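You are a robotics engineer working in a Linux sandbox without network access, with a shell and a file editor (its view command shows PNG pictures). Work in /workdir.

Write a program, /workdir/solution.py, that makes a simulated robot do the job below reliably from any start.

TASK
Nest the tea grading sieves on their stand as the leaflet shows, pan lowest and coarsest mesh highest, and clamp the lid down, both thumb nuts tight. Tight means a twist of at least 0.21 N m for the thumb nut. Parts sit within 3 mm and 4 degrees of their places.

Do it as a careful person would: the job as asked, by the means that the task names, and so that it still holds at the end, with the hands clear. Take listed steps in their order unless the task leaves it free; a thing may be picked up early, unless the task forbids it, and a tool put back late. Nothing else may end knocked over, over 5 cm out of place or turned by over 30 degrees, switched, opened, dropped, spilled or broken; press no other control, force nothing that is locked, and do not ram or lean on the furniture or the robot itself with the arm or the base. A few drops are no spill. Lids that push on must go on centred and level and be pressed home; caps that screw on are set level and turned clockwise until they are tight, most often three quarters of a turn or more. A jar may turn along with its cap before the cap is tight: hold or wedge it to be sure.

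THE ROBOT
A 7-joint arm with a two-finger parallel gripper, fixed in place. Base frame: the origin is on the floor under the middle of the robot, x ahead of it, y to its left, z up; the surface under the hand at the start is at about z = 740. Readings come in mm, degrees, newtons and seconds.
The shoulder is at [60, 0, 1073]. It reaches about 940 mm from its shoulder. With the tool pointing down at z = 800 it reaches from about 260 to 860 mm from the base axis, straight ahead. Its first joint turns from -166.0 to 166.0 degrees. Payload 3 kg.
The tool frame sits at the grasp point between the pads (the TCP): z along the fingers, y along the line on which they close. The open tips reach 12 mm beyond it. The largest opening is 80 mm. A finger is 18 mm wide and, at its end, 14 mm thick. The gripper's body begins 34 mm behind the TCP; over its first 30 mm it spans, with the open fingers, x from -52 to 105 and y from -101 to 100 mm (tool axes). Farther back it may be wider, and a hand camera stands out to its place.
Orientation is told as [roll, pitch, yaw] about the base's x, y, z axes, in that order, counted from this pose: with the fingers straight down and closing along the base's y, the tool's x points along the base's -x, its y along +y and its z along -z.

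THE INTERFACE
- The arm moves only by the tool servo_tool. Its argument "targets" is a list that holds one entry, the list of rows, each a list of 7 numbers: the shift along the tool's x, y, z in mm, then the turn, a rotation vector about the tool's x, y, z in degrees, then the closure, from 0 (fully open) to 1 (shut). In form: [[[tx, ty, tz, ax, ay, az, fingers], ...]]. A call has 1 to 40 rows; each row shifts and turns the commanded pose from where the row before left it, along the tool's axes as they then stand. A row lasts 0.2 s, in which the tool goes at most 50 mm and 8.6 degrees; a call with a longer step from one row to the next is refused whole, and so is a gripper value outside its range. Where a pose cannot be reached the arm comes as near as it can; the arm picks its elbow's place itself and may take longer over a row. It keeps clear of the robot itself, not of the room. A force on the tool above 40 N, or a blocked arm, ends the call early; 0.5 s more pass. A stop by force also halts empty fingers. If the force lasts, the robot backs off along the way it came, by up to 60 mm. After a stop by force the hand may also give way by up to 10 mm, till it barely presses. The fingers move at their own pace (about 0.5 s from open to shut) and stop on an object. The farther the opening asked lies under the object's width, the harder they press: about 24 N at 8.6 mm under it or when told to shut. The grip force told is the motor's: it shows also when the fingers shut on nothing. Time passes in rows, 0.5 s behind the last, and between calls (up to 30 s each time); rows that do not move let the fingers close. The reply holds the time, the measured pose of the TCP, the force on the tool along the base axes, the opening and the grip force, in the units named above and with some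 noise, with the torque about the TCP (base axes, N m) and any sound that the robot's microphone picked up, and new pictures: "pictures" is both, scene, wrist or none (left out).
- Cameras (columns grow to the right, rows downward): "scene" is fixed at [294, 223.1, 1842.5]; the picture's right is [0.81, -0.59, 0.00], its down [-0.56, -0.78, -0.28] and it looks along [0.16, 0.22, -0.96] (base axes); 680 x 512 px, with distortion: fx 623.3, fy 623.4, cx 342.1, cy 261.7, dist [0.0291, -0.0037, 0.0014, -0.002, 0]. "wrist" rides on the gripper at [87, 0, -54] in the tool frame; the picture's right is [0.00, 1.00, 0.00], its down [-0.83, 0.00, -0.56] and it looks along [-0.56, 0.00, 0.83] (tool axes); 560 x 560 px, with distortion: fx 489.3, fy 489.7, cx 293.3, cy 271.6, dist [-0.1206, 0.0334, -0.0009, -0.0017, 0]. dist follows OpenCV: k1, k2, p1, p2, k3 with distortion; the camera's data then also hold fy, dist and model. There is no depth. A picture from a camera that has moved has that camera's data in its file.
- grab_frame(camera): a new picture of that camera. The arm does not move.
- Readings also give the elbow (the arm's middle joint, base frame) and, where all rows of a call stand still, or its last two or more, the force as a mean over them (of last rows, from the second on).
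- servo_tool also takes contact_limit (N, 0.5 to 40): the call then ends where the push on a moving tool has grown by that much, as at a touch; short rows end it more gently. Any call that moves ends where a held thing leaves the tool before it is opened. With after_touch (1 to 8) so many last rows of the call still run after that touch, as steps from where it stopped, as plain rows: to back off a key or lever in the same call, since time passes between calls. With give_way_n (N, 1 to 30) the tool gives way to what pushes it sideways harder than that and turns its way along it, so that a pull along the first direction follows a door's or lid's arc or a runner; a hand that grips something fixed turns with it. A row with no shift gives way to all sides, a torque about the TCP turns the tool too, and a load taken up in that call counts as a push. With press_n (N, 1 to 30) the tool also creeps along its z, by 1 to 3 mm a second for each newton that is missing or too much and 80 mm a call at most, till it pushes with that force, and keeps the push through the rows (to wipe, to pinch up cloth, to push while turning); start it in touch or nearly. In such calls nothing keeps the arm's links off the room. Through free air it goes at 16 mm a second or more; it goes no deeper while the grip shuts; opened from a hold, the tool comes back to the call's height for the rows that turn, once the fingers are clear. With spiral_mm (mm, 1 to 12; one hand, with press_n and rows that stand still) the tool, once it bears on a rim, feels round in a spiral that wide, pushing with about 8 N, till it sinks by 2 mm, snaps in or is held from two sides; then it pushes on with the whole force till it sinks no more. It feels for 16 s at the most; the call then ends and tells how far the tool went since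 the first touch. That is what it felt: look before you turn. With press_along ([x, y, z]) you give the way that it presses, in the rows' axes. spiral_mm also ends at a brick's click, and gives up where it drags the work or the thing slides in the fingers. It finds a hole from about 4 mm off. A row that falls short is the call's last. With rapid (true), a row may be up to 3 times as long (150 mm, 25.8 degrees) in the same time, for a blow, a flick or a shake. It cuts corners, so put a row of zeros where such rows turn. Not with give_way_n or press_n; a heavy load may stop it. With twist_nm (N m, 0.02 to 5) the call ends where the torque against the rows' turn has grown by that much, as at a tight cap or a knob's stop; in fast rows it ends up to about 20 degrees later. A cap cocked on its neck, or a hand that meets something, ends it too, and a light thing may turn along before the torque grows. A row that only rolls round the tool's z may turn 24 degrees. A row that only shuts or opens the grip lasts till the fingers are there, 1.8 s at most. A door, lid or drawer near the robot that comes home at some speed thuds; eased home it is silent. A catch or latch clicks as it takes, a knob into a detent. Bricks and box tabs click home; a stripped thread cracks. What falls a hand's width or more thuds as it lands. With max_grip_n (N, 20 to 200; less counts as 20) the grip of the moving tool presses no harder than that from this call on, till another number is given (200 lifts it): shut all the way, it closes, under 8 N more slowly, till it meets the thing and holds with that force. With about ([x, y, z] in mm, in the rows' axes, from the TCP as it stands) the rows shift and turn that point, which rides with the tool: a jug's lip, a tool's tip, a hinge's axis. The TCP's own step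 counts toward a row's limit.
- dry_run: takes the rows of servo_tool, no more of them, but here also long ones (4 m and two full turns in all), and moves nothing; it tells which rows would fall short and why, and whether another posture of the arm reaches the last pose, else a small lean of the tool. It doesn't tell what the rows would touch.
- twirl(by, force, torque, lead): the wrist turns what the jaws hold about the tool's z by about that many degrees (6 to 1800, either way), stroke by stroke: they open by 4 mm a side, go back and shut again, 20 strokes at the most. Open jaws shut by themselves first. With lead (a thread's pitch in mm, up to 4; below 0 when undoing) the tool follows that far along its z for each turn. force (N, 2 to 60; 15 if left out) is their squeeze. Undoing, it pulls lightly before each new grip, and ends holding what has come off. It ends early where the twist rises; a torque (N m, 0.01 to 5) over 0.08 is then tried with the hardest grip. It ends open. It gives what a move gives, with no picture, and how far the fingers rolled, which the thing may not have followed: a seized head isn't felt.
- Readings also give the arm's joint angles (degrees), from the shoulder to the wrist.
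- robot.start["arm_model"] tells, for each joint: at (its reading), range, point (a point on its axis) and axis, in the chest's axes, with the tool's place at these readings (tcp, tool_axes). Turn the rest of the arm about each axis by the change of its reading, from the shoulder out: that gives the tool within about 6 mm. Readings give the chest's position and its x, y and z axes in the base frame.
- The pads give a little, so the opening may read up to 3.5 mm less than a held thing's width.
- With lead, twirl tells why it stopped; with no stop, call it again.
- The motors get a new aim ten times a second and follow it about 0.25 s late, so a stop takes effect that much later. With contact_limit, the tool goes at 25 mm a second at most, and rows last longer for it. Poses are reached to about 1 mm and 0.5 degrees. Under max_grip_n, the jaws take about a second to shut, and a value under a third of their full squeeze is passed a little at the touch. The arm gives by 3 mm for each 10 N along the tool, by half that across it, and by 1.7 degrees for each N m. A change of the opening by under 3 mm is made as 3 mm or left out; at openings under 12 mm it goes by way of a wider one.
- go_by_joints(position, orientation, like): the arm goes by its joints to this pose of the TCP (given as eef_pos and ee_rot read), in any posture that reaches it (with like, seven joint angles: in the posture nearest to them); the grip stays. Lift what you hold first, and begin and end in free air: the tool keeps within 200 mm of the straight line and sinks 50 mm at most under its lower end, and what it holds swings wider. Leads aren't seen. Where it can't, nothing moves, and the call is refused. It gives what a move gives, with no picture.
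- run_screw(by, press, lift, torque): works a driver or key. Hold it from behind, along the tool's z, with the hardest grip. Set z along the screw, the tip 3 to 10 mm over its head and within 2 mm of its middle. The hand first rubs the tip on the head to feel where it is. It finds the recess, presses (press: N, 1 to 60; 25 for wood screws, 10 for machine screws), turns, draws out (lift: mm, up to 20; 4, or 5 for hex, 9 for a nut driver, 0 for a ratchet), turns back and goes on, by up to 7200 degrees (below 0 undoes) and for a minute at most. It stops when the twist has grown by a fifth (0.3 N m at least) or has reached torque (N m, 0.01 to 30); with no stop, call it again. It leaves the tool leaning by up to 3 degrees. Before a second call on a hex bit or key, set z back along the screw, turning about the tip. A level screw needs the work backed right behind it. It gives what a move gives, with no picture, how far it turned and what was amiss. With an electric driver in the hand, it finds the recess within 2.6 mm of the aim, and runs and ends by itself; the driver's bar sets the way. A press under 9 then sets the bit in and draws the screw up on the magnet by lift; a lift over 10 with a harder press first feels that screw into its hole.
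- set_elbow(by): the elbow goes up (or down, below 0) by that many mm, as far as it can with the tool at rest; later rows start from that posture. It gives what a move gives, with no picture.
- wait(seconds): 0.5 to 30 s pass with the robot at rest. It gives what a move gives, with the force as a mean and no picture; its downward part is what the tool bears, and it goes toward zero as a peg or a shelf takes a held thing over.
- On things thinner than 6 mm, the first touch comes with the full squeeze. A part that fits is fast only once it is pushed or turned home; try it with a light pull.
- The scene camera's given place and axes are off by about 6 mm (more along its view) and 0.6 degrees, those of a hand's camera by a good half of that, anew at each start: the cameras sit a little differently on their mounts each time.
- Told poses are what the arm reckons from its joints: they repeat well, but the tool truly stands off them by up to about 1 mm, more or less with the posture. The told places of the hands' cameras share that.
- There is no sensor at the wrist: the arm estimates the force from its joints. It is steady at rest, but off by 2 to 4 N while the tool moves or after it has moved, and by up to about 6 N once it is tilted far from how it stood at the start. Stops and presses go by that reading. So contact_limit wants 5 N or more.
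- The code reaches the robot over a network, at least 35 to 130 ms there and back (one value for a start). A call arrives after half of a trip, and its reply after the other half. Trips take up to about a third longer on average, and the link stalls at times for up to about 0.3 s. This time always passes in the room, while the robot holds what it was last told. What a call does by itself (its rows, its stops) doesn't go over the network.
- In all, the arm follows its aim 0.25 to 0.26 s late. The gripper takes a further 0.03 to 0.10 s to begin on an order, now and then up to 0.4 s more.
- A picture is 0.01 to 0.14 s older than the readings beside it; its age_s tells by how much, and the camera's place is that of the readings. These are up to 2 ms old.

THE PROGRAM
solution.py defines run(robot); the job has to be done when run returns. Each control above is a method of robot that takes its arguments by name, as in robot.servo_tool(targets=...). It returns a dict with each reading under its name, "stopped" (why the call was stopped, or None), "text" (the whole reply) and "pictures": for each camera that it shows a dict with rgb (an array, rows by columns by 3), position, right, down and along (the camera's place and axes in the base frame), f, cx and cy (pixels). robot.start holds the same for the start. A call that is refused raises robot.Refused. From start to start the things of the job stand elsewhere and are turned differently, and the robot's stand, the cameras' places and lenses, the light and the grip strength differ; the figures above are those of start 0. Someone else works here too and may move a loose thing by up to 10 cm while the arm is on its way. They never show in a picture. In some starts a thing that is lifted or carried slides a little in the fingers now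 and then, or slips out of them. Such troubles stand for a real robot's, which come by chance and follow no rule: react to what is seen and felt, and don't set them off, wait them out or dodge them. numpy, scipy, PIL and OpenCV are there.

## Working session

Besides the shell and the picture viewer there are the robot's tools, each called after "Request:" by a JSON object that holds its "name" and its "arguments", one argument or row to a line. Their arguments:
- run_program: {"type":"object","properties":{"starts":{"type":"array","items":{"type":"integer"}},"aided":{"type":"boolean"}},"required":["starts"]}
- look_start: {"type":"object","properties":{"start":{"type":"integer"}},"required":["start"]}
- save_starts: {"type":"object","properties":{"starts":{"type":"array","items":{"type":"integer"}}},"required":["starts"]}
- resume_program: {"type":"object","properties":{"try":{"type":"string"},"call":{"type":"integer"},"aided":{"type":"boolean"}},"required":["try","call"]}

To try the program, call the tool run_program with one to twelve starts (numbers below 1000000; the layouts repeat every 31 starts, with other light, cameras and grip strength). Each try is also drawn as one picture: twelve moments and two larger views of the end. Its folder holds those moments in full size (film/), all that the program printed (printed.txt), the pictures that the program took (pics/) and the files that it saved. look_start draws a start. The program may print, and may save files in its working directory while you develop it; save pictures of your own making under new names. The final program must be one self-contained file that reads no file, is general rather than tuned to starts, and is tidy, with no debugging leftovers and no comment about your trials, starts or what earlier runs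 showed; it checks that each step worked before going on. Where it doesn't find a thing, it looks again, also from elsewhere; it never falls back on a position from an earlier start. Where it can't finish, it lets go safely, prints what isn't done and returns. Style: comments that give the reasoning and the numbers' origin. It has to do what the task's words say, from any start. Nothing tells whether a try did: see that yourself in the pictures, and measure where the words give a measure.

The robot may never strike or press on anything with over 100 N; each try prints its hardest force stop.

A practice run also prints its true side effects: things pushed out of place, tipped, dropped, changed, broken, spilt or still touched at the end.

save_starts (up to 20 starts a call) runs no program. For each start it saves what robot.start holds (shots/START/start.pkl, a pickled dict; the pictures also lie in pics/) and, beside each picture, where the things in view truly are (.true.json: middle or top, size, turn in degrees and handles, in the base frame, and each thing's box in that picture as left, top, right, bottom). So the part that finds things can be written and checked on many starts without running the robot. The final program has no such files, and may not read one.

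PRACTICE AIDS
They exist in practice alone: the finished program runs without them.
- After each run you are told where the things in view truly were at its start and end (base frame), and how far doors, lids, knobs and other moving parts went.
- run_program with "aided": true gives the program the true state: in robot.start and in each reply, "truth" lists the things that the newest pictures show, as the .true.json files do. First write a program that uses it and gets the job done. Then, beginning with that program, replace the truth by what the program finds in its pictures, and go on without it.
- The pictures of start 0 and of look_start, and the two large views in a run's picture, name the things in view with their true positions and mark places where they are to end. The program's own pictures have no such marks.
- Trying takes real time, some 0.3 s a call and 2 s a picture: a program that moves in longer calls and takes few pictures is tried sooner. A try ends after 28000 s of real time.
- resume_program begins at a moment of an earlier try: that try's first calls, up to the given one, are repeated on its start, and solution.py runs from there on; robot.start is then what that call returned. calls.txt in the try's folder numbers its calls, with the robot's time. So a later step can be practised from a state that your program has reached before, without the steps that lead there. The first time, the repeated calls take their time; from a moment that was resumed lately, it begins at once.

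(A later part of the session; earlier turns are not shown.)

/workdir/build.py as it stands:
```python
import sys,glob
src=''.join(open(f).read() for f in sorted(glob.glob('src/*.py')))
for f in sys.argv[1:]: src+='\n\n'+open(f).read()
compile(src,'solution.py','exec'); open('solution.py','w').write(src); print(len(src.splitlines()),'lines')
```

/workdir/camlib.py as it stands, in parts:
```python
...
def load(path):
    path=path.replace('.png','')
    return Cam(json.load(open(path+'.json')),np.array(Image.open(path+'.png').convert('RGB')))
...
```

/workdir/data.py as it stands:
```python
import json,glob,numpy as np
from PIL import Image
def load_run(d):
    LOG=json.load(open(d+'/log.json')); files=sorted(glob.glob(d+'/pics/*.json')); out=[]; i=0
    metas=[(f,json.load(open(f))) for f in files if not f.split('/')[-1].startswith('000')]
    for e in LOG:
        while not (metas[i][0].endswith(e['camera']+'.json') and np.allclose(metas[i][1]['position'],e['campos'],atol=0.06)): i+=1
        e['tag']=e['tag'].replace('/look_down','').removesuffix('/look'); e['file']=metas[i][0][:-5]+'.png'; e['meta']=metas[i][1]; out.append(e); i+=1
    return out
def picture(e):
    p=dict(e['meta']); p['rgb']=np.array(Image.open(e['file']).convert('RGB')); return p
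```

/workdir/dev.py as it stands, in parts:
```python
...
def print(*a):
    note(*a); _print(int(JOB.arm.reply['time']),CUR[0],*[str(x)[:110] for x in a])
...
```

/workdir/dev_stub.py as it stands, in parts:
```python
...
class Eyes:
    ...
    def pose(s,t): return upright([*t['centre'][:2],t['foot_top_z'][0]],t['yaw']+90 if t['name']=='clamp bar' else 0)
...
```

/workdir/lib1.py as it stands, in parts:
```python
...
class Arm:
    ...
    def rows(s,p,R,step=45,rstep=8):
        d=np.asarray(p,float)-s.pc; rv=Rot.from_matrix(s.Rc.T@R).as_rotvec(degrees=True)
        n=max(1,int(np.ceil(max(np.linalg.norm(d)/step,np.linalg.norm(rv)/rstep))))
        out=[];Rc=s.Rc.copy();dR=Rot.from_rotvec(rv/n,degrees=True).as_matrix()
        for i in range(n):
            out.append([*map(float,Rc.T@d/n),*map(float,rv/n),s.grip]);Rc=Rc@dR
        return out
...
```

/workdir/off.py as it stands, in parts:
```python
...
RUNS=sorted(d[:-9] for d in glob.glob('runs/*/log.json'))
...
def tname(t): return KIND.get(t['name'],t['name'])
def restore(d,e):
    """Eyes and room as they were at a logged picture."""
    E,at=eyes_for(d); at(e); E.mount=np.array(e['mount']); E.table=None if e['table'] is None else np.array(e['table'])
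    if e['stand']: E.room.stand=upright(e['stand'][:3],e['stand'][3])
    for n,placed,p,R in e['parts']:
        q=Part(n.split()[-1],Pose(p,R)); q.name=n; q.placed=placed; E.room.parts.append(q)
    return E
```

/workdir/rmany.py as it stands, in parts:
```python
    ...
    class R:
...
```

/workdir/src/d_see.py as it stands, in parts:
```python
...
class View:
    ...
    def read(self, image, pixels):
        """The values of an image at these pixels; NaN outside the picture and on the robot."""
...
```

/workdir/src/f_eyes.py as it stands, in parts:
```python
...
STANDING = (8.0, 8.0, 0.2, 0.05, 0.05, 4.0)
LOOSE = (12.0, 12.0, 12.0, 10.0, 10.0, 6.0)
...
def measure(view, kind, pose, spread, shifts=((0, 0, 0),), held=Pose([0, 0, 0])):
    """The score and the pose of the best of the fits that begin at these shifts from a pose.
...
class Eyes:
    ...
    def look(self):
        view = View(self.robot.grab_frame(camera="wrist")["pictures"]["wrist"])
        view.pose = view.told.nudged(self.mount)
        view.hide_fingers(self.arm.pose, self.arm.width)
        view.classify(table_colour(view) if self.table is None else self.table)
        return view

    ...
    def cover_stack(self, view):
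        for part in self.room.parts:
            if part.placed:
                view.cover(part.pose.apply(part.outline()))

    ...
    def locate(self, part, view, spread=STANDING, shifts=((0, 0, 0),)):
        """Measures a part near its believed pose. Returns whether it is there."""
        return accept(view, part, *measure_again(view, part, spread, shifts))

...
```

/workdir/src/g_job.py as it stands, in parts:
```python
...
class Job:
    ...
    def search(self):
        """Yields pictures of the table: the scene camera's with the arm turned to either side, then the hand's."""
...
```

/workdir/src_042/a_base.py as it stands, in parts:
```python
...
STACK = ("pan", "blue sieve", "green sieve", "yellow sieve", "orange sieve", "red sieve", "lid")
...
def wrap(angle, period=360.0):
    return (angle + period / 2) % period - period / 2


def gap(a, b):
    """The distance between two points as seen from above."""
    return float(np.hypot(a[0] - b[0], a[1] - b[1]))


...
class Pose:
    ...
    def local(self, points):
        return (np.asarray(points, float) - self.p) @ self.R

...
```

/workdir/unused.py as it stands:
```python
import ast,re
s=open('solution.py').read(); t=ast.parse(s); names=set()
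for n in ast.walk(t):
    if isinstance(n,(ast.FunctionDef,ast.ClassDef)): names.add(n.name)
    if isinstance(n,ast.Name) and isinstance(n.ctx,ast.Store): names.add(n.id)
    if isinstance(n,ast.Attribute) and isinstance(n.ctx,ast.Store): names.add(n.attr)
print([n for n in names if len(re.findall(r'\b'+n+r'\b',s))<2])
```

Request:
{"name": "resume_program", "arguments": {
  "try": "041_start136",
  "call": 230,
  "aided": true
}}

```text
start 136: the program ran to its end; ended at 582 s after 119 calls; force stops 0; side effects: none; picture: runs/046_start136/film.png
truly, at the start (base frame, mm): sieve stand middle [678.0, 361.0, 849.0], turned 150.0 degrees; brass pan middle [946.0, 82.0, 756.0], turned 80.0 degrees; blue sieve middle [507.0, 494.0, 756.0], turned -82.0 degrees; green sieve middle [744.0, 95.0, 756.0], turned -132.0 degrees; yellow sieve middle [525.0, 711.0, 756.0], turned -144.0 degrees; orange sieve middle [842.0, 201.0, 756.0], turned -69.0 degrees; red sieve middle [345.0, 213.0, 756.0], turned 171.0 degrees; sieve lid middle [276.0, 521.0, 753.0], turned 119.0 degrees; clamp bar middle [618.0, 212.0, 758.0], turned -38.0 degrees; thumb nut middle [525.0, 93.0, 748.0], turned 15.0 degrees; thumb nut middle [662.0, 18.0, 748.0], turned -37.0 degrees; bar rest middle [618.0, 212.0, 746.0], turned -38.0 degrees
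truly, at the end (base frame, mm): sieve stand middle [678.0, 361.0, 849.0], turned 150.0 degrees; brass pan middle [678.0, 361.0, 772.0], turned 115.0 degrees; blue sieve middle [678.0, 362.0, 796.0], turned -87.0 degrees; green sieve middle [678.0, 361.0, 820.0], turned -97.0 degrees; yellow sieve middle [678.0, 361.0, 844.0], turned -151.0 degrees; orange sieve middle [678.0, 361.0, 868.0], turned -49.0 degrees; red sieve middle [678.0, 361.0, 892.0], turned 145.0 degrees; sieve lid middle [679.0, 361.0, 913.0], turned 84.0 degrees; clamp bar middle [678.0, 361.0, 933.0], turned 150.0 degrees; thumb nut middle [747.0, 320.0, 954.0], turned 30.0 degrees; thumb nut middle [609.0, 401.0, 954.0], turned -2.0 degrees; leaflet middle [817.0, 516.0, 873.0], turned -45.0 degrees; bar rest middle [617.0, 212.0, 746.0], turned -43.0 degrees
455 bar Trouble: the bar sits askew in the hand
582 nut left []
```

```bash
cd /workdir && grep -n -B8 -A6 STOP runs/044_start144/detail.txt | cut -c1-420 | head -60; cat > t_st2.py <<'E'
from off import *
for d in sys.argv[1:]:
    L=json.load(open(f'runs/{d}/log.json')); last=None
    for i,e in enumerate(L):
        T={tname(t):t for t in e['truth']}
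        if 'sieve stand' not in T: continue
        s=np.array(T['sieve stand']['centre'])
        row=[np.round(np.array(T[n]['centre'])-s,1)[:2].tolist() if n in T and gap(T[n]['centre'],s)<10 else None for n in STACK]
        if row!=last: print(d,i,round(e['time']),e['part'],s[:2],row)
        last=row
E
python t_st2.py 041_start146 | sed -n '14,40p' | cut -c1-200; python t_st2.py 045_start146 | cut -c1-200; cat runs/041_start146/printed.txt | head
```

```text
041_start146 54 354 red sieve [544. 474.] [[2.0, -1.0], [2.0, 0.0], [3.0, 1.0], [4.0, 1.0], [3.0, 1.0], [2.0, 0.0], None]
041_start146 59 385 lid [544. 474.] [[2.0, -1.0], [2.0, 0.0], [3.0, 1.0], [4.0, 1.0], [3.0, 1.0], [2.0, 0.0], [1.0, 0.0]]
045_start146 0 474 nut [544. 474.] [[2.0, -1.0], [2.0, 0.0], [3.0, 1.0], [4.0, 1.0], [3.0, 1.0], [2.0, 0.0], [1.0, 0.0]]
045_start146 14 587 nut [544. 474.] [[2.0, -1.0], [2.0, 0.0], [3.0, 0.0], [4.0, 1.0], [3.0, 1.0], [2.0, 0.0], [1.0, -1.0]]
045_start146 20 628 nut [544. 474.] [[2.0, -1.0], [2.0, 0.0], [3.0, 1.0], [4.0, 1.0], [3.0, 1.0], [2.0, 0.0], [1.0, 0.0]]
292 red sieve Trouble: TEST DROP 21/26 at [-86.   0. 160.]
422 bar Trouble: TEST DROP 26/27 at [ -1.  -0. 235.]
463 nut Trouble: TEST DROP 26/29 at [-43. -79. 235.]
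581 nut Trouble: the nut was not found
649 nut Trouble: the nut was not found
728 nut Trouble: the nut was not found
797 nut Trouble: the nut was not found
867 nut Trouble: the nut was not found
934 nut Trouble: the nut was not found
1002 nut Trouble: the nut was not found
```

```bash
cd /workdir && python t_st2.py 041_start146 | sed -n '1,14p' | cut -c1-200; cat runs/044_start144/detail.txt | cut -c1-250 | head -50; grep -n -i "force" runs/044_start144/*.txt | head
```

```text
041_start146 0 4  [544. 474.] [None, None, None, None, None, None, None]
041_start146 15 96 pan [544. 474.] [[2.0, -2.0], None, None, None, None, None, None]
041_start146 16 103 pan [544. 474.] [[1.0, -1.0], None, None, None, None, None, None]
041_start146 21 139 blue sieve [544. 474.] [[1.0, -1.0], [1.0, 0.0], None, None, None, None, None]
041_start146 22 146 blue sieve [544. 474.] [[1.0, -1.0], [2.0, -1.0], None, None, None, None, None]
041_start146 27 176 green sieve [544. 474.] [[1.0, -1.0], [2.0, -1.0], [2.0, -1.0], None, None, None, None]
041_start146 28 186 green sieve [544. 474.] [[1.0, -1.0], [2.0, -1.0], [3.0, 0.0], None, None, None, None]
041_start146 33 219 yellow sieve [544. 474.] [[1.0, -1.0], [2.0, -1.0], [3.0, 0.0], [2.0, 0.0], None, None, None]
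041_start146 34 228 yellow sieve [544. 474.] [[1.0, -1.0], [2.0, -1.0], [2.0, -1.0], [2.0, -1.0], None, None, None]
041_start146 39 256 orange sieve [544. 474.] [[1.0, -1.0], [2.0, -1.0], [2.0, -1.0], [2.0, -1.0], [2.0, 0.0], None, None]
041_start146 40 263 orange sieve [544. 474.] [[1.0, -1.0], [2.0, -1.0], [2.0, -1.0], [2.0, 0.0], [3.0, 0.0], None, None]
041_start146 45 300 red sieve [544. 474.] [[2.0, -1.0], [2.0, 0.0], [3.0, 1.0], [4.0, 1.0], [4.0, 1.0], None, None]
041_start146 53 347 red sieve [544. 474.] [[2.0, -1.0], [2.0, 0.0], [3.0, 1.0], [4.0, 1.0], [4.0, 1.0], [2.0, 0.0], None]
041_start146 54 354 red sieve [544. 474.] [[2.0, -1.0], [2.0, 0.0], [3.0, 1.0], [4.0, 1.0], [3.0, 1.0], [2.0, 0.0], None]
  495.6   pic 0 fit_nut/assemble/g/find/confirm/look_at/look
  495.6   locate nut False 0.22 [520.9 550.4 938.3] tilt 0.0 in stand [  0.1  80.5 198.3] ERR [-111.1  114.4   -7.2] truetilt 0
  495.6   seek nut False 0.22 [520.9 550.4 938.3] tilt 0.0 in stand [  0.1  80.5 198.3] ERR [-111.1  114.4   -7.2] truetilt 0
  495.6   observe ['nut [496.5 525.9 756. ] 0 ERR [ 1.5 -0.1  0.5] truetilt 0']
  495.6 found nut [496.5 525.9 756. ]
  510.7   pic 1 fit_nut/assemble/g/pick/approach/look
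  510.7   follow nut True 0.86 [497.1 524.7 756. ] tilt 0.0 in stand [-35.   79.1  16. ] ERR [ 2.1 -1.3  0.5] truetilt 0
  517.4   pic 2 fit_nut/assemble/g/pick/approach/look
  517.4   follow nut True 0.66 [497.6 524.8 756.2] tilt 0.0 in stand [-34.5  78.8  16.2] ERR [ 2.6 -1.2  0.7] truetilt 0
  523.6   feel -24.0 False z 775.0
  534.1   pic 3 fit_nut/assemble/g/pick/g/in_hand/look
  534.1   in_hand nut 0.60 change [ 2.4  0.1 -0.2] 0.2deg w 30.9 ERR [ 5.  -0.5 -0.4] truetilt 0
  534.1 picked nut room -0 lean 30 roll 109
  534.1 Trouble: the nut has to be laid down for a better grip
  546.1   feel -25.0 True z 757.9
  547.2 released at [290.8 508.3 758. ]
  555.3   pic 4 look_at/look
  555.3   stand True 0.66 [577.6 493.2 740. ] 44.7
  558.4   pic 5 fit_nut/assemble/g/find/confirm/look_at/look
  558.4   locate nut False 0.21 [520.9 550.4 938.3] tilt 0.0 in stand [  0.1  80.5 198.3] ERR [-111.1  114.4   -7.2] truetilt 0
  558.4   seek nut False 0.21 [520.9 550.4 938.3] tilt 0.0 in stand [  0.1  80.5 198.3] ERR [-111.1  114.4   -7.2] truetilt 0
  558.4   observe []
  564.0   pic 6 fit_nut/assemble/g/find/confirm/look_at/look
  564.0   locate nut False 0.00 [520.9 550.4 938.3] tilt 0.0 in stand [  0.1  80.5 198.3] ERR [-111.1  114.4   -7.2] truetilt 0
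  564.0   seek nut False 0.00 [520.9 550.4 938.3] tilt 0.0 in stand [  0.1  80.5 198.3] ERR [-111.1  114.4   -7.2] truetilt 0
  564.0   observe ['nut [293.4 507.9 740. ] 0 ERR [ 2.4 -0.1  0.5] truetilt 0']
  568.5   pic 7 fit_nut/assemble/g/find/confirm/look_at/look
  568.5   locate nut False 0.00 [520.9 550.4 938.3] tilt 0.0 in stand [  0.1  80.5 198.3] ERR [-111.1  114.4   -7.2] truetilt 0
  568.5   seek nut False 0.00 [520.9 550.4 938.3] tilt 0.0 in stand [  0.1  80.5 198.3] ERR [-111.1  114.4   -7.2] truetilt 0
  568.5   observe []
  571.8   pic 8 fit_nut/assemble/g/find/confirm/look_at/look
  571.8   observe ['nut [292.6 508.7 740. ] 0 ERR [1.6 0.7 0.5] truetilt 0']
  571.8 found nut [292.6 508.7 740. ]
  579.9   pic 9 fit_nut/assemble/g/pick/approach/look
  579.9   follow nut True 0.86 [292.9 508.2 740. ] tilt 0.0 in stand [-191.6  211.1   -0. ] ERR [1.9 0.2 0.5] truetilt 0
  581.9   pic 10 fit_nut/assemble/g/pick/approach/look
  581.9   follow nut True 0.89 [292.9 508.5 740. ] tilt 0.0 in stand [-191.4  211.3   -0. ] ERR [1.9 0.5 0.5] truetilt 0
  585.7   feel -24.0 False z 755.6
  588.2   pic 11 fit_nut/assemble/g/pick/g/in_hand/look
  588.2   in_hand nut 0.83 change [ 1.1 -0.2  0.3] 0.6deg w 31.5 ERR [1.6 0.1 0.1] truetilt 0
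  588.2 picked nut room 50 lean 0 roll -45
  594.5   pic 12 fit_nut/assemble/insert/g/in_hand/look
  594.5   in_hand nut 0.83 change [-0.5  0.3  0.3] 0.1deg w 31.5 ERR [ 1.6 -0.   0.7] truetilt 1
  600.6   feel -33.5 False z 961.0
  602.1 released at [520.6 549.9 960.9]
  603.5   pic 13 fit_nut/assemble/look
  603.5   locate nut True 0.87 [521.4 549.6 945.2] tilt 0.9 in stand [ -0.2  79.6 205.2] ERR [ 1.3 -0.3 -0.3] truetilt 0
  604.6 left []
```

```bash
cd /workdir && grep -B3 STOP runs/041_start144/detail.txt | cut -c1-260 | head -20; echo; grep -E "stand \[.*mount|in_hand|locate|released" runs/041_start146/detail.txt | head -32 | cut -c1-190; cat t_off.py t_drift.py | head -60
```

```text
  123.1 picked blue sieve room 47 lean 0 roll -90
  128.2   pic 21 stack/assemble/insert/g/in_hand/look
  128.2   in_hand blue sieve 0.85 change [ 0.2 -0.1  0.2] 0.4deg w 3.3 ERR [ 2.  -0.7  1.1] truetilt 1
  132.5   STOP time: 132.5 | eef_pos: [541.0, 459.5, 804.4] | ee_rot: [-0.2, 0.4, 132.8] | wrist_force: [-2.6, -0.9, -0.3] | moment: [-0.06, -0.27, 0.06] | width: 3.3 | finger_force: 20.9 | joint angles: [47.1, 41.2, -3.6, 99.7, 3.1, 39.0, -90.8] | elbow: [248
--
  405.4   pic 64 fit_nut/assemble/g/pick/g/in_hand/look
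  405.4   in_hand nut 0.83 change [-0.  -0.9  0.3] 0.6deg w 31.2 ERR [0.8 0.1 0.5] truetilt 0
  405.4 picked nut room 50 lean 0 roll -45
  407.7   STOP time: 407.7 | eef_pos: [531.3, 257.1, 799.5] | ee_rot: [0.2, -0.4, 74.7] | wrist_force: [-1.8, -1.4, 1.3] | moment: [0.1, -0.13, 0.12] | width: 0.0 | finger_force: 15.5 | joint angles: [24.9, 26.1, 3.3, 129.3, -2.4, 24.6, -44.6] | elbow: [251.0,

   26.0   stand [546.6 472.9 740. ] 49.4 mount [ 1.3  3.3 -2.   0.  -0.   0.3] shift [-7.4 16.9  0. ] leaflet [176. -24.   0.]
   56.1   pic 10 clear_bar/g/pick/g/in_hand/look
   56.1   in_hand bar 0.77 change [-0.2  0.9 -0. ] 0.1deg w 26.9 ERR [ 0.5 -1.5 -0.1] truetilt 0
   63.1 released at [410.7 240.1 751.7]
   88.7   pic 14 stack/assemble/g/pick/g/in_hand/look
   88.7   in_hand pan 0.75 change [ 1.  -0.1 -0.8] 1.0deg w 3.1 ERR [ 0.7  0.3 -1.2] truetilt 0
   95.5   pic 15 stack/assemble/insert/g/in_hand/look
   95.5   in_hand pan 0.73 change [-0.4  0.2 -2.8] 1.2deg w 3.1 ERR [-0.   1.  -2.9] truetilt 1
  101.2 released at [509.4 436.6 780.2]
  103.0   locate pan True 0.74 [545.8 472.5 756.2] tilt 0.3 in stand [-0.9  0.3 16.2] ERR [ 0.8 -0.5  0.2] truetilt 0
  131.1   pic 20 stack/assemble/g/pick/g/in_hand/look
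  131.1   in_hand blue sieve 0.87 change [ 1.2 -0.7 -0.4] 0.7deg w 3.8 ERR [ 1.2 -0.2 -0.1] truetilt 1
  138.8   pic 21 stack/assemble/insert/g/in_hand/look
  138.8   in_hand blue sieve 0.87 change [-0.2  0.2 -0.2] 0.2deg w 3.8 ERR [ 0.9 -0.6  0.4] truetilt 1
  144.0 released at [510.  437.9 804.2]
  145.8   locate blue sieve True 0.93 [547.4 472.7 780.1] tilt 0.2 in stand [ 0.4 -0.8 40.1] ERR [ 1.4 -0.2  0.1] truetilt 0
  171.7   pic 26 stack/assemble/g/pick/g/in_hand/look
  171.7   in_hand green sieve 0.87 change [ 0.7 -0.5  0.1] 0.6deg w 3.8 ERR [ 0.6 -0.5  0. ] truetilt 1
  176.2   pic 27 stack/assemble/insert/g/in_hand/look
  176.2   in_hand green sieve 0.87 change [ 0.  -0.4  0.3] 0.2deg w 3.8 ERR [ 1.3 -0.2  0.8] truetilt 1
  183.7 released at [510.8 438.2 827. ]
  185.5   locate green sieve True 0.89 [548. 473. 804.] tilt 0.2 in stand [ 1.  -1.1 64. ] ERR [ 1.  -0.9  0. ] truetilt 0
  211.5   pic 32 stack/assemble/g/pick/g/in_hand/look
  211.5   in_hand yellow sieve 0.86 change [ 0.8 -0.5  0.7] 0.5deg w 3.5 ERR [0.7 0.1 0.9] truetilt 1
  219.3   pic 33 stack/assemble/insert/g/in_hand/look
  219.3   in_hand yellow sieve 0.87 change [-0.2  0.8 -0.5] 0.3deg w 3.5 ERR [ 1.1 -0.5  0.6] truetilt 0
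  226.6 released at [508.3 439.1 851.6]
  228.4   locate yellow sieve True 0.91 [546.9 472.3 828.1] tilt 0.2 in stand [-0.2 -0.7 88.1] ERR [ 0.9 -0.6  0.1] truetilt 0
  249.6   pic 38 stack/assemble/g/pick/g/in_hand/look
  249.6   in_hand orange sieve 0.86 change [-0.1 -0.5 -0.5] 0.4deg w 3.1 ERR [ 0.4 -0.7  0.6] truetilt 1
  256.4   pic 39 stack/assemble/insert/g/in_hand/look
  256.4   in_hand orange sieve 0.86 change [-0.3 -0.4  0.4] 0.1deg w 3.1 ERR [-0.3 -1.   1. ] truetilt 0
import json,numpy as np,glob,re,sys
names=['brass pan','blue sieve','green sieve','yellow sieve','orange sieve','red sieve','sieve lid','clamp bar']
A=[];B=[];C=[]
for d in sorted(sum((glob.glob(f'runs/{p}_*') for p in sys.argv[1:]),[])):
    try: L=json.load(open(d+'/log.json'))
    except: continue
    S=None; first={}; last={}
    for e in L:
        T={t['name']:t for t in e['truth']}
        if 'sieve stand' in T: S=T['sieve stand']
        if S is None or not e['stand']: continue
        a=np.radians(e['stand'][3]); R=np.array([[np.cos(a),np.sin(a)],[-np.sin(a),np.cos(a)]])
        for k,n in enumerate(names):
            if n in T:
                o=R@(np.array(T[n]['centre'][:2])-S['centre'][:2])
                z=[772,796,820,844,868,892,913,933][k]
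                if np.hypot(*o)<6 and abs(T[n]['centre'][2]-z)<1.5:
                    first.setdefault(n,o); last[n]=o
    if len(last)<8: continue
    seen={}
    for l in open(d+'/detail.txt'):
        m=re.search(r'locate (.*) True .*in stand \[(.*?)\]',l)
        if m:
            v=np.array(m[2].split(),float)
            if np.hypot(*v[:2])<6: seen[m[1]]=v[:2]
    sn=[seen.get({'brass pan':'pan','sieve lid':'lid','clamp bar':'bar'}.get(n,n),np.zeros(2)) for n in names]
    f=lambda v:' '.join(f'{o[0]:4.1f},{o[1]:4.1f}' for o in v)
    print(d[5:]); print('  seen ',f(sn)); print('  first',f([first[n] for n in names])); print('  last ',f([last[n] for n in names]))
    A.append(sn);B.append([first[n] for n in names]);C.append([last[n] for n in names])
for t,X in (('seen',A),('first',B),('last',C)):
    X=np.array(X); print(t,'mean',f(X.mean(0))); print(t,'sd  ',f(X.std(0)))
import json,numpy as np,glob,re,sys
names=['brass pan','blue sieve','green sieve','yellow sieve','orange sieve','red sieve','sieve lid','clamp bar']
for d in sorted(sum((glob.glob(f'runs/{p}*') for p in sys.argv[1:]),[])):
    L=json.load(open(d+'/log.json')); print(d)
    tw=[(float(l.split()[0]),l) for l in open(d+'/detail.txt') if ' twirl ' in l]
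    S0=None
    for e in L:
        if not re.match('tighten|fit_nut/assemble/look|fit_bar/assemble/look',e['tag']): continue
        T={t['name']:t for t in e['truth']}
        if 'sieve stand' not in T: continue
        S=np.array(T['sieve stand']['centre'][:2]); S0=S if S0 is None else S0
        w=[re.search(r'twirl (-?\d+ .)',l)[1] for tt,l in tw if 0<=e['time']-tt<2.5]
        f=lambda n:'%2d,%2d'%tuple(np.array(T[n]['centre'][:2])-S0) if n in T else '  .  '
        print(f"{e['time']:5.0f} {e['tag'][:7]} {w[0] if w else '':6}",f('sieve stand'),'|','  '.join(f(n) for n in names),'| yaw',[int(T[n]['yaw']) for n in ('sieve stand','red sieve','sieve lid','clamp bar') if n in T])
```

```bash
cd /workdir && cat > t_bias.py <<'E'
import json,numpy as np,glob,re,sys
names=['brass pan','blue sieve','green sieve','yellow sieve','orange sieve','red sieve','sieve lid','clamp bar']
Z=[772,796,820,844,868,892,913,933]; rows=[]
for d in sorted(glob.glob('runs/0[2-4]*')):
    if int(d[5:8])<25: continue
    try: L=json.load(open(d+'/log.json')); txt=open(d+'/detail.txt').read()
    except: continue
    m=re.search(r'stand \[(.*?)\] (\S+) mount \[(.*?)\]',txt)
    if not m: continue
    est=np.array(m[1].split(),float)[:2]; yaw=float(m[2]); a=np.radians(yaw); R=np.array([[np.cos(a),np.sin(a)],[-np.sin(a),np.cos(a)]])
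    S=S0=None; first={}; last={}
    for e in L:
        T={t['name']:t for t in e['truth']}
        if 'sieve stand' in T: S=T['sieve stand']; S0=S0 or S
        if S is None: continue
        for k,n in enumerate(names):
            if n in T and e['width']>15:
                o=R@(np.array(T[n]['centre'][:2])-S['centre'][:2])
                if np.hypot(*o)<6 and abs(T[n]['centre'][2]-Z[k])<1.5: first.setdefault(n,o); last[n]=o
    if len(last)<7: continue
    er=[np.array(x.split(),float)[:2] for x in re.findall(r'locate \w+ sieve True .*ERR \[(.*?)\]',txt)]
    er=R@np.median(er,axis=0); F=np.array([first[n] for n in names[:7]]); X=np.array([last[n] for n in names[:7]])
    rows.append((d[5:],R@(est-S0['centre'][:2]),er,F.mean(0),np.hypot(*F.T).max(),np.hypot(*X.T).max(),'DROP' in txt))
for r in sorted(rows,key=lambda r:-r[5])[:16]: print(r[0],'stand err',r[1].round(1),'close err',r[2].round(1),'mean first',r[3].round(1),'max first %.1f last %.1f'%r[4:6],r[6])
print(len(rows))
for i,t in ((1,'stand err'),(2,'close err'),(3,'mean first')): X=np.array([r[i] for r in rows]); print(t,X.mean(0).round(2),X.std(0).round(2))
X=np.array([r[1]-r[2] for r in rows]); print('stand-close',X.mean(0).round(2),X.std(0).round(2))
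Y=np.array([r[3] for r in rows]); print('corr',[np.corrcoef(X[:,i],Y[:,i])[0,1].round(2) for i in (0,1)], 'resid',(Y-X).mean(0).round(2),(Y-X).std(0).round(2))
print(np.percentile([r[5] for r in rows if not r[6]],[50,75,90,95,100]))
E
python t_bias.py
```

```text
041_start146 stand err [ 0.9 -2.7] close err [ 0.  -1.3] mean first [ 1.  -1.8] max first 3.0 last 4.1 True
031_start131 stand err [ 0.2 -0.2] close err [ 0.2 -0.8] mean first [0.2 0.9] max first 2.2 last 2.8 False
025_start101 stand err [-0.1  0.6] close err [-0.3  1.1] mean first [ 0.8 -0.2] max first 1.4 last 2.2 False
025_start76 stand err [-0.4 -0.1] close err [-0.4 -0. ] mean first [ 0.4 -0.1] max first 1.4 last 2.2 False
031_start124 stand err [-1.2  1.1] close err [-1.5  0.6] mean first [ 0.5 -0. ] max first 1.0 last 2.2 False
031_start129 stand err [-0.   2.2] close err [0.1 1.7] mean first [0.4 1. ] max first 1.4 last 2.2 False
040_start133 stand err [-0.5  0.3] close err [-1.  -0.2] mean first [0.9 1.3] max first 2.2 last 2.2 True
040_start140 stand err [0.9 1.6] close err [0.7 1.1] mean first [0.7 0.9] max first 2.2 last 2.2 True
041_start149 stand err [-0.7 -0.2] close err [-0.6  0.1] mean first [ 0.8 -0.1] max first 1.4 last 2.2 True
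025_start77 stand err [-0.6 -0.5] close err [-0.7 -0. ] mean first [ 0.6 -0.6] max first 2.2 last 2.2 False
040_start135 stand err [ 1.8 -0.5] close err [ 1.1 -0.2] mean first [ 1.6 -0.1] max first 2.2 last 2.2 True
041_start144 stand err [ 1.3 -1. ] close err [ 0.6 -1.3] mean first [1.2 1. ] max first 3.0 last 2.2 True
025_start75 stand err [ 0.3 -0.4] close err [ 0.2 -0.1] mean first [ 0.6 -0.6] max first 1.4 last 2.0 False
031_start122 stand err [0.3 0.4] close err [ 0.  -0.3] mean first [0.2 1. ] max first 2.2 last 2.0 False
031_start125 stand err [ 1.3 -0.5] close err [0.3 0.4] mean first [ 1.5 -0.8] max first 2.2 last 2.0 False
040_start134 stand err [-0.6  0.8] close err [-1.   0.2] mean first [0.9 0.9] max first 2.2 last 2.0 True
43
stand err [0.04 0.04] [0.82 0.93]
close err [-0.13  0.07] [0.68 0.8 ]
mean first [0.62 0.16] [0.42 0.67]
stand-close [ 0.17 -0.03] [0.34 0.5 ]
corr [np.float64(0.84), np.float64(0.91)] resid [0.45 0.18] [0.23 0.29]
[1.41421356 2.11803399 2.23606798 2.23606798 2.82842712]
```

```bash
cd /workdir && cat > t_bias2.py <<'E'
from off import *
import re
from multiprocessing import Pool
def work(d):
    try: L=load_run(d); txt=open(d+'/detail.txt').read()
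    except Exception: return None
    if 'mount [' not in txt: return None
    er=[np.array(x.split(),float)[:2] for x in re.findall(r'locate \w+ sieve True .*ERR \[(.*?)\]',txt)]
    if len(er)<4: return None
    er=np.median(er,axis=0); out={}
    for e in L:
        T={t['name']:t for t in e['truth']}
        if e['tag']!='stack/assemble' or e['part'] in out or 'sieve stand' not in T or 'parts' not in e: continue
        E=restore(d,e); v=E.look(); S=E.room.stand
        part=[p for p in E.room.parts if p.name==e['part']][0]; E.locate(part,v,LOOSE); part.placed=True
        E.cover_stack(v); sc,pose=measure(v,'stand',S,STANDING)
        t=T[{'pan':'brass pan','lid':'sieve lid'}.get(e['part'],e['part'])]
        out[e['part']]=(sc,S.local(pose.p)[:2],S.R[:2,:2].T@(pose.p[:2]-T['sieve stand']['centre'][:2]-er),S.R[:2,:2].T@(S.p[:2]-T['sieve stand']['centre'][:2]-er),wrap(pose.yaw-S.yaw),S.R[:2,:2].T@(np.array(t['centre'][:2])-T['sieve stand']['centre'][:2]))
    return d,out
if __name__=='__main__':
    with Pool(2) as P: res=[r for r in P.map(work,[d for d in RUNS if int(d[5:8])>=25],1) if r]
    for n in STACK:
        X=[r[1][n] for r in res if n in r[1]]
        f=lambda i:'%s sd %s'%(np.mean([x[i] for x in X],axis=0).round(2),np.std([x[i] for x in X],axis=0).round(2))
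        print(n,len(X),'score min %.2f mean %.2f'%(min(x[0] for x in X),np.mean([x[0] for x in X])),'change',f(1),'new',f(2),'old',f(3),'yaw',f(4),'true off',f(5))
    pickle.dump(res,open('bias.pkl','wb'))
    for d,o in res:
        if '146' in d or '131' in d or '144' in d or '133' in d: print(d,[o[n][1].round(1).tolist() for n in STACK if n in o],o['pan'][3])
E
python t_bias2.py
```

```text
pan 47 score min 0.58 mean 0.66 change [ 0.27 -0.03] sd [0.25 0.53] new [ 0.38 -0.04] sd [0.3  0.61] old [ 0.11 -0.01] sd [0.36 0.48] yaw -0.02 sd 0.05 true off [0.18 0.11] sd [0.68 0.76]
blue sieve 47 score min 0.60 mean 0.65 change [ 0.16 -0.11] sd [0.23 0.36] new [ 0.27 -0.12] sd [0.35 0.48] old [ 0.11 -0.01] sd [0.36 0.48] yaw 0.0 sd 0.07 true off [ 0.87 -0.08] sd [0.68 0.9 ]
green sieve 47 score min 0.55 mean 0.63 change [0.13 0.06] sd [0.25 0.33] new [0.25 0.05] sd [0.33 0.42] old [ 0.11 -0.01] sd [0.36 0.48] yaw 0.02 sd 0.06 true off [0.68 0.25] sd [0.68 0.87]
yellow sieve 46 score min 0.56 mean 0.66 change [0.07 0.05] sd [0.25 0.29] new [0.2  0.03] sd [0.32 0.41] old [ 0.13 -0.02] sd [0.35 0.48] yaw 0.01 sd 0.07 true off [0.73 0.24] sd [0.76 0.9 ]
orange sieve 45 score min 0.56 mean 0.66 change [0.08 0.04] sd [0.23 0.2 ] new [0.22 0.02] sd [0.3  0.49] old [ 0.14 -0.02] sd [0.35 0.48] yaw 0.01 sd 0.07 true off [0.59 0.15] sd [0.74 0.93]
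red sieve 46 score min 0.55 mean 0.64 change [0.08 0.04] sd [0.24 0.41] new [0.2  0.02] sd [0.33 0.55] old [ 0.13 -0.02] sd [0.35 0.48] yaw 0.0 sd 0.06 true off [0.45 0.34] sd [0.65 0.91]
lid 41 score min 0.61 mean 0.66 change [-0.08  0.03] sd [0.27 0.27] new [ 0.08 -0.01] sd [0.38 0.41] old [ 0.16 -0.04] sd [0.34 0.5 ] yaw -0.02 sd 0.07 true off [0.5  0.06] sd [0.64 0.69]
runs/031_start131 [[0.4, -0.6], [0.3, -0.4], [0.5, 0.4], [0.1, 0.2], [0.2, 0.3], [0.3, -0.6], [0.0, -0.5]] [0.08 0.65]
runs/040_start133 [[0.3, -0.2], [0.3, 0.4], [0.1, -0.4], [0.0, -0.0], [-0.1, -0.3], [-0.1, -0.5], [-0.1, -0.2]] [0.53 0.5 ]
runs/041_start144 [[0.1, -0.5], [0.3, -0.3], [-0.1, -0.0], [-0.1, -0.3], [-0.1, 0.1], [-0.0, 0.1], [0.2, -0.1]] [0.57 0.36]
runs/041_start146 [[0.0, 1.8], [0.2, 0.9], [0.0, 1.3], [-0.1, 1.2], [-0.2, 0.5], [-0.2, 0.4], [0.2, 0.8]] [ 0.82 -1.35]
```

```bash
cd /workdir && grep STOP runs/041_start144/detail.txt | sed 's/| elbow.*chest axes[^|]*//' | cut -c1-700; grep -A14 "132.5   STOP" runs/041_start144/detail.txt | cut -c1-160; cat runs/041_start144/printed.txt | head -5
```

```text
  132.5   STOP time: 132.5 | eef_pos: [541.0, 459.5, 804.4] | ee_rot: [-0.2, 0.4, 132.8] | wrist_force: [-2.6, -0.9, -0.3] | moment: [-0.06, -0.27, 0.06] | width: 3.3 | finger_force: 20.9 | joint angles: [47.1, 41.2, -3.6, 99.7, 3.1, 39.0, -90.8] | stops so far: 1, the hardest at 40 N | stopped in row 10: the force on the tool passed its limit at 40 N (the readings are from after the stop); the commanded pose is now the measured one
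  407.7   STOP time: 407.7 | eef_pos: [531.3, 257.1, 799.5] | ee_rot: [0.2, -0.4, 74.7] | wrist_force: [-1.8, -1.4, 1.3] | moment: [0.1, -0.13, 0.12] | width: 0.0 | finger_force: 15.5 | joint angles: [24.9, 26.1, 3.3, 129.3, -2.4, 24.6, -44.6] | stops so far: 1, the hardest at 40 N | stopped in row 8: the held thing left the tool; the commanded pose is now the measured one
  132.5   STOP time: 132.5 | eef_pos: [541.0, 459.5, 804.4] | ee_rot: [-0.2, 0.4, 132.8] | wrist_force: [-2.6, -0.9, -0.3] | moment: [-0.06, -0.27, 0.06] | widt
  132.5   feel -28.0 True z 804.4
  133.7 released at [541.  459.6 804.5]
  135.4   pic 22 stack/assemble/look
  135.4   locate blue sieve True 0.87 [578.4 494.5 780.7] tilt 0.0 in stand [ 1.6  0.4 40.7] ERR [ 1.4 -0.5  0.7] truetilt 0
  142.9   pic 23 stack/assemble/g/find/confirm/look_at/look
  142.9   observe ['green sieve [579.5 256.3 740. ] 0 ERR [0.5 0.3 0. ] truetilt 0', 'orange sieve [720.6 353.4 740. ] 0 ERR [ 1.6 -0.6  0. ] truetilt 0', 'nut 
  142.9 found green sieve [579.5 256.3 740. ]
  152.4   pic 24 stack/assemble/g/pick/approach/look
  152.4   follow green sieve True 0.82 [580.1 255.5 740.2] tilt 0.0 in stand [-165.5 -170.6    0.2] ERR [ 1.1 -0.6  0.2] truetilt 0
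  154.2   pic 25 stack/assemble/g/pick/approach/look
  154.2   follow green sieve True 0.92 [580.2 255.2 740.6] tilt 0.0 in stand [-165.6 -170.9    0.6] ERR [ 1.2 -0.8  0.6] truetilt 0
  158.1   feel -24.0 False z 764.2
  160.6   pic 26 stack/assemble/g/pick/g/in_hand/look
  160.6   in_hand green sieve 0.85 change [ 0.9 -0.5  0.4] 0.3deg w 3.0 ERR [ 1.5 -1.4  1.1] truetilt 0
407 nut Trouble: stopped in row 8: the held thing left the tool; the commanded pose is now the measured one
486 nut Trouble: TEST DROP 36/39 at [-42.  80. 235.]
565 nut Trouble: the nut was not found
628 nut Trouble: the nut was not found
693 nut Trouble: the nut was not found
```

```bash
cd /workdir && (timeout 1500 python t_rec.py 25 > rec_new.txt 2>&1; SRC=src_042 timeout 1500 python t_rec.py 25 > rec_old.txt 2>&1; head -2 rec_new.txt rec_old.txt; diff rec_old.txt rec_new.txt | head -70)
```

```text
Still running in the background as job /tmp/bash_jobs.1000/1864a3497bd2 (pid 14378).
```

```bash
cat /tmp/bash_jobs.1000/1864a3497bd2/stdout /tmp/bash_jobs.1000/1864a3497bd2/stderr
```

```text
==> rec_new.txt <==
obs 1697 parts; mean err 3.60
loc 896 parts; mean err 1.22

==> rec_old.txt <==
obs 1684 parts; mean err 3.62
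loc 896 parts; mean err 1.22
1c1
< obs 1684 parts; mean err 3.62
---
> obs 1697 parts; mean err 3.60
45c45
< 041_start135 103 obs nut err 3.0 tilt err 9 dz -2.5
---
> 041_start135 103 obs nut err 9.2 tilt err -41 dz 6.7
53c53
< 041_start146 49 obs red sieve err 9.7 tilt err -13 dz 6.0
---
> 041_start146 48 obs red sieve err 8.2 tilt err -13 dz 6.0
57d56
< 041_start147 104 obs nut err 16.8 tilt err 0 dz -15.5
59c58
< 043_start234 1 obs nut err 5.4 tilt err -94 dz -3.4
---
> 043_start234 1 obs nut err 2.9 tilt err -8 dz 1.7
```

```bash
cd /workdir && python build.py && awk 'length>120' solution.py | wc -l && python unused.py; cp -r src src_047; diff -r src_042 src
```

```text
1859 lines
0
['__matmul__']
diff -r src_042/c_plan.py src/c_plan.py
125a126,130
>     def resembles(self, other):
>         """Whether the fingers would stand within 5 mm and 15 degrees of the same places."""
>         a, b = self.pose, other.pose
>         return np.linalg.norm(a.p - b.p) < 5.0 and abs(a.R[:, 1] @ b.R[:, 1]) > np.cos(np.radians(15.0))
> 
159,160c164,165
<         plate = grid(np.linspace(-1, 1, 12) * PLATE_WIDTH / 2, np.linspace(-1, 1, 18) * PLATE_LENGTH / 2,
<                      [PLATE_HEIGHT])
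---
>         plate = grid(np.linspace(-1, 1, 14) * (PLATE_WIDTH / 2 - 6), np.linspace(-1, 1, 21) * (PLATE_LENGTH / 2 - 6),
>                      [PLATE_HEIGHT - 6])
163c168
<         found += [balls(self.stand.apply(plate), 0.0), balls(self.stand.apply(posts), POST_RADIUS),
---
>         found += [balls(self.stand.apply(plate), 6.0), balls(self.stand.apply(posts), POST_RADIUS),
300c305
<             elif not lift or off_faces <= 50 and abs(axis[2]) < 0.3:
---
>             elif not lift or off_faces <= 50 and axis[2] > -0.95:
312c317,318
<         depth = np.abs(up @ part.pose.R) @ [BAR_WIDTH / 2, 0.0, BAR_HEIGHT / 2]
---
>         depth, half = np.abs([up, across] @ part.pose.R) @ [BAR_WIDTH / 2, 0.0, BAR_HEIGHT / 2]
>         opening = BAR_OPENING - max(0.0, BAR_WIDTH - 2 * half)
314c320,322
<         places = [(offset, 40.0 + rank, True) for rank, offset in enumerate((0, 15, -15, 30, -30, 50, -50, 70, -70))]
---
>         # Offset, lean, cost, and whether it is a makeshift. Near the stack the hand only has room towards an end.
>         places = [(sign * offset, sign * lean, 40.0 + offset / 8.0 + lean, True) for sign in (-1, 1)
>                   for offset, lean in ((0, 0), (15, 0), (30, 0), (50, 0), (70, 0), (70, 25), (86, 25))]
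316,319c324,327
<             places += [(offset, rank, False) for rank, offset in enumerate((42, 36, 48, 30))]
<         for (offset, cost, makeshift), side in itertools.product(places, (-1, 1)):
<             square = tool_down([0, 0, 13.5], 90.0 * side)
<             grip = Pose(square.p + offset * square.R[:, 0], square.R)
---
>             places += [(offset, 0, rank, False) for rank, offset in enumerate((42, 36, 48, 30))]
>         for (offset, lean, cost, makeshift), side in itertools.product(places, (-1, 1)):
>             square = tool_down([0, 0, 13.5 + 0.09 * abs(lean)], 90.0 * side)
>             grip = Pose(square.p + offset * square.R[:, 0], square.R @ turn([0, 1, 0], -lean))
322c330
<             yield Grip(pose, grip.inverse(), BAR_OPENING, cost + 0.01 * twist + self.strain(pose), makeshift)
---
>             yield Grip(pose, grip.inverse(), opening, cost + 0.01 * twist + self.strain(pose), makeshift)
diff -r src_042/d_see.py src/d_see.py
57,59c57,59
<     def cover(self, points):
<         """Mark what a convex thing with these corners covers."""
<         pixels = self.project(points)
---
>     def hull(self, points):
>         """The mask of a convex thing with these corners."""
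>         pixels, mask = self.project(points), np.zeros_like(self.open)
62c62,66
<             cv2.fillConvexPoly(self.open, cv2.convexHull(pixels), 0)
---
>             cv2.fillConvexPoly(mask, cv2.convexHull(pixels), 1)
>         return mask > 0
> 
>     def cover(self, points):
>         self.open[self.hull(points)] = 0
diff -r src_042/f_eyes.py src/f_eyes.py
63c63
<         # It can stand, lean on its boss and its disc, lie on its rim, or lie upside down.
---
>         # It can stand, lean on its boss and its disc, lie on its rim, lean boss up on something, or lie upside down.
65c65
<                         for swing, tilt in [(0, 0), *itertools.product(range(0, 360, 30), (44, 90)), (0, 180)])
---
>                         for swing, tilt in [(0, 0), *itertools.product(range(0, 360, 30), (44, 90, 130)), (0, 180)])
224a225,227
>         # What has come down on the stand's plate is sought like what lies on the table.
>         plate = view.hull(self.room.stand.apply(frame(PLATE_LENGTH, PLATE_WIDTH, PLATE_HEIGHT)))
>         view.colours["table"] = np.maximum(view.colours["table"], plate * view.colours["slate"])
diff -r src_042/g_job.py src/g_job.py
20a21
>         self.tried = []                 # the grips that have been tried since one last took hold
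132c133
<     def approach(self, part, grips):
---
>     def approach(self, part, to_fit):
134c135,138
<         arm, room = self.arm, self.room
---
>         arm, room, grips = self.arm, self.room, list(self.grips(part, to_fit))
>         for grip in grips:
>             # What has failed comes up again only when everything else has failed as often.
>             grip.cost += 1000.0 * sum(map(grip.resembles, self.tried))
138a143
>         self.tried.append(grip)
158c163
<         grip = self.approach(part, self.grips(part, to_fit)) or self.approach(part, self.grips(part, to_fit))
---
>         grip = self.approach(part, to_fit) or self.approach(part, to_fit)
172c177
<         self.load, self.grip = part, grip
---
>         self.load, self.grip, self.tried = part, grip, []
240a246
>                     self.arm.jaws(BAR_OPENING)
```

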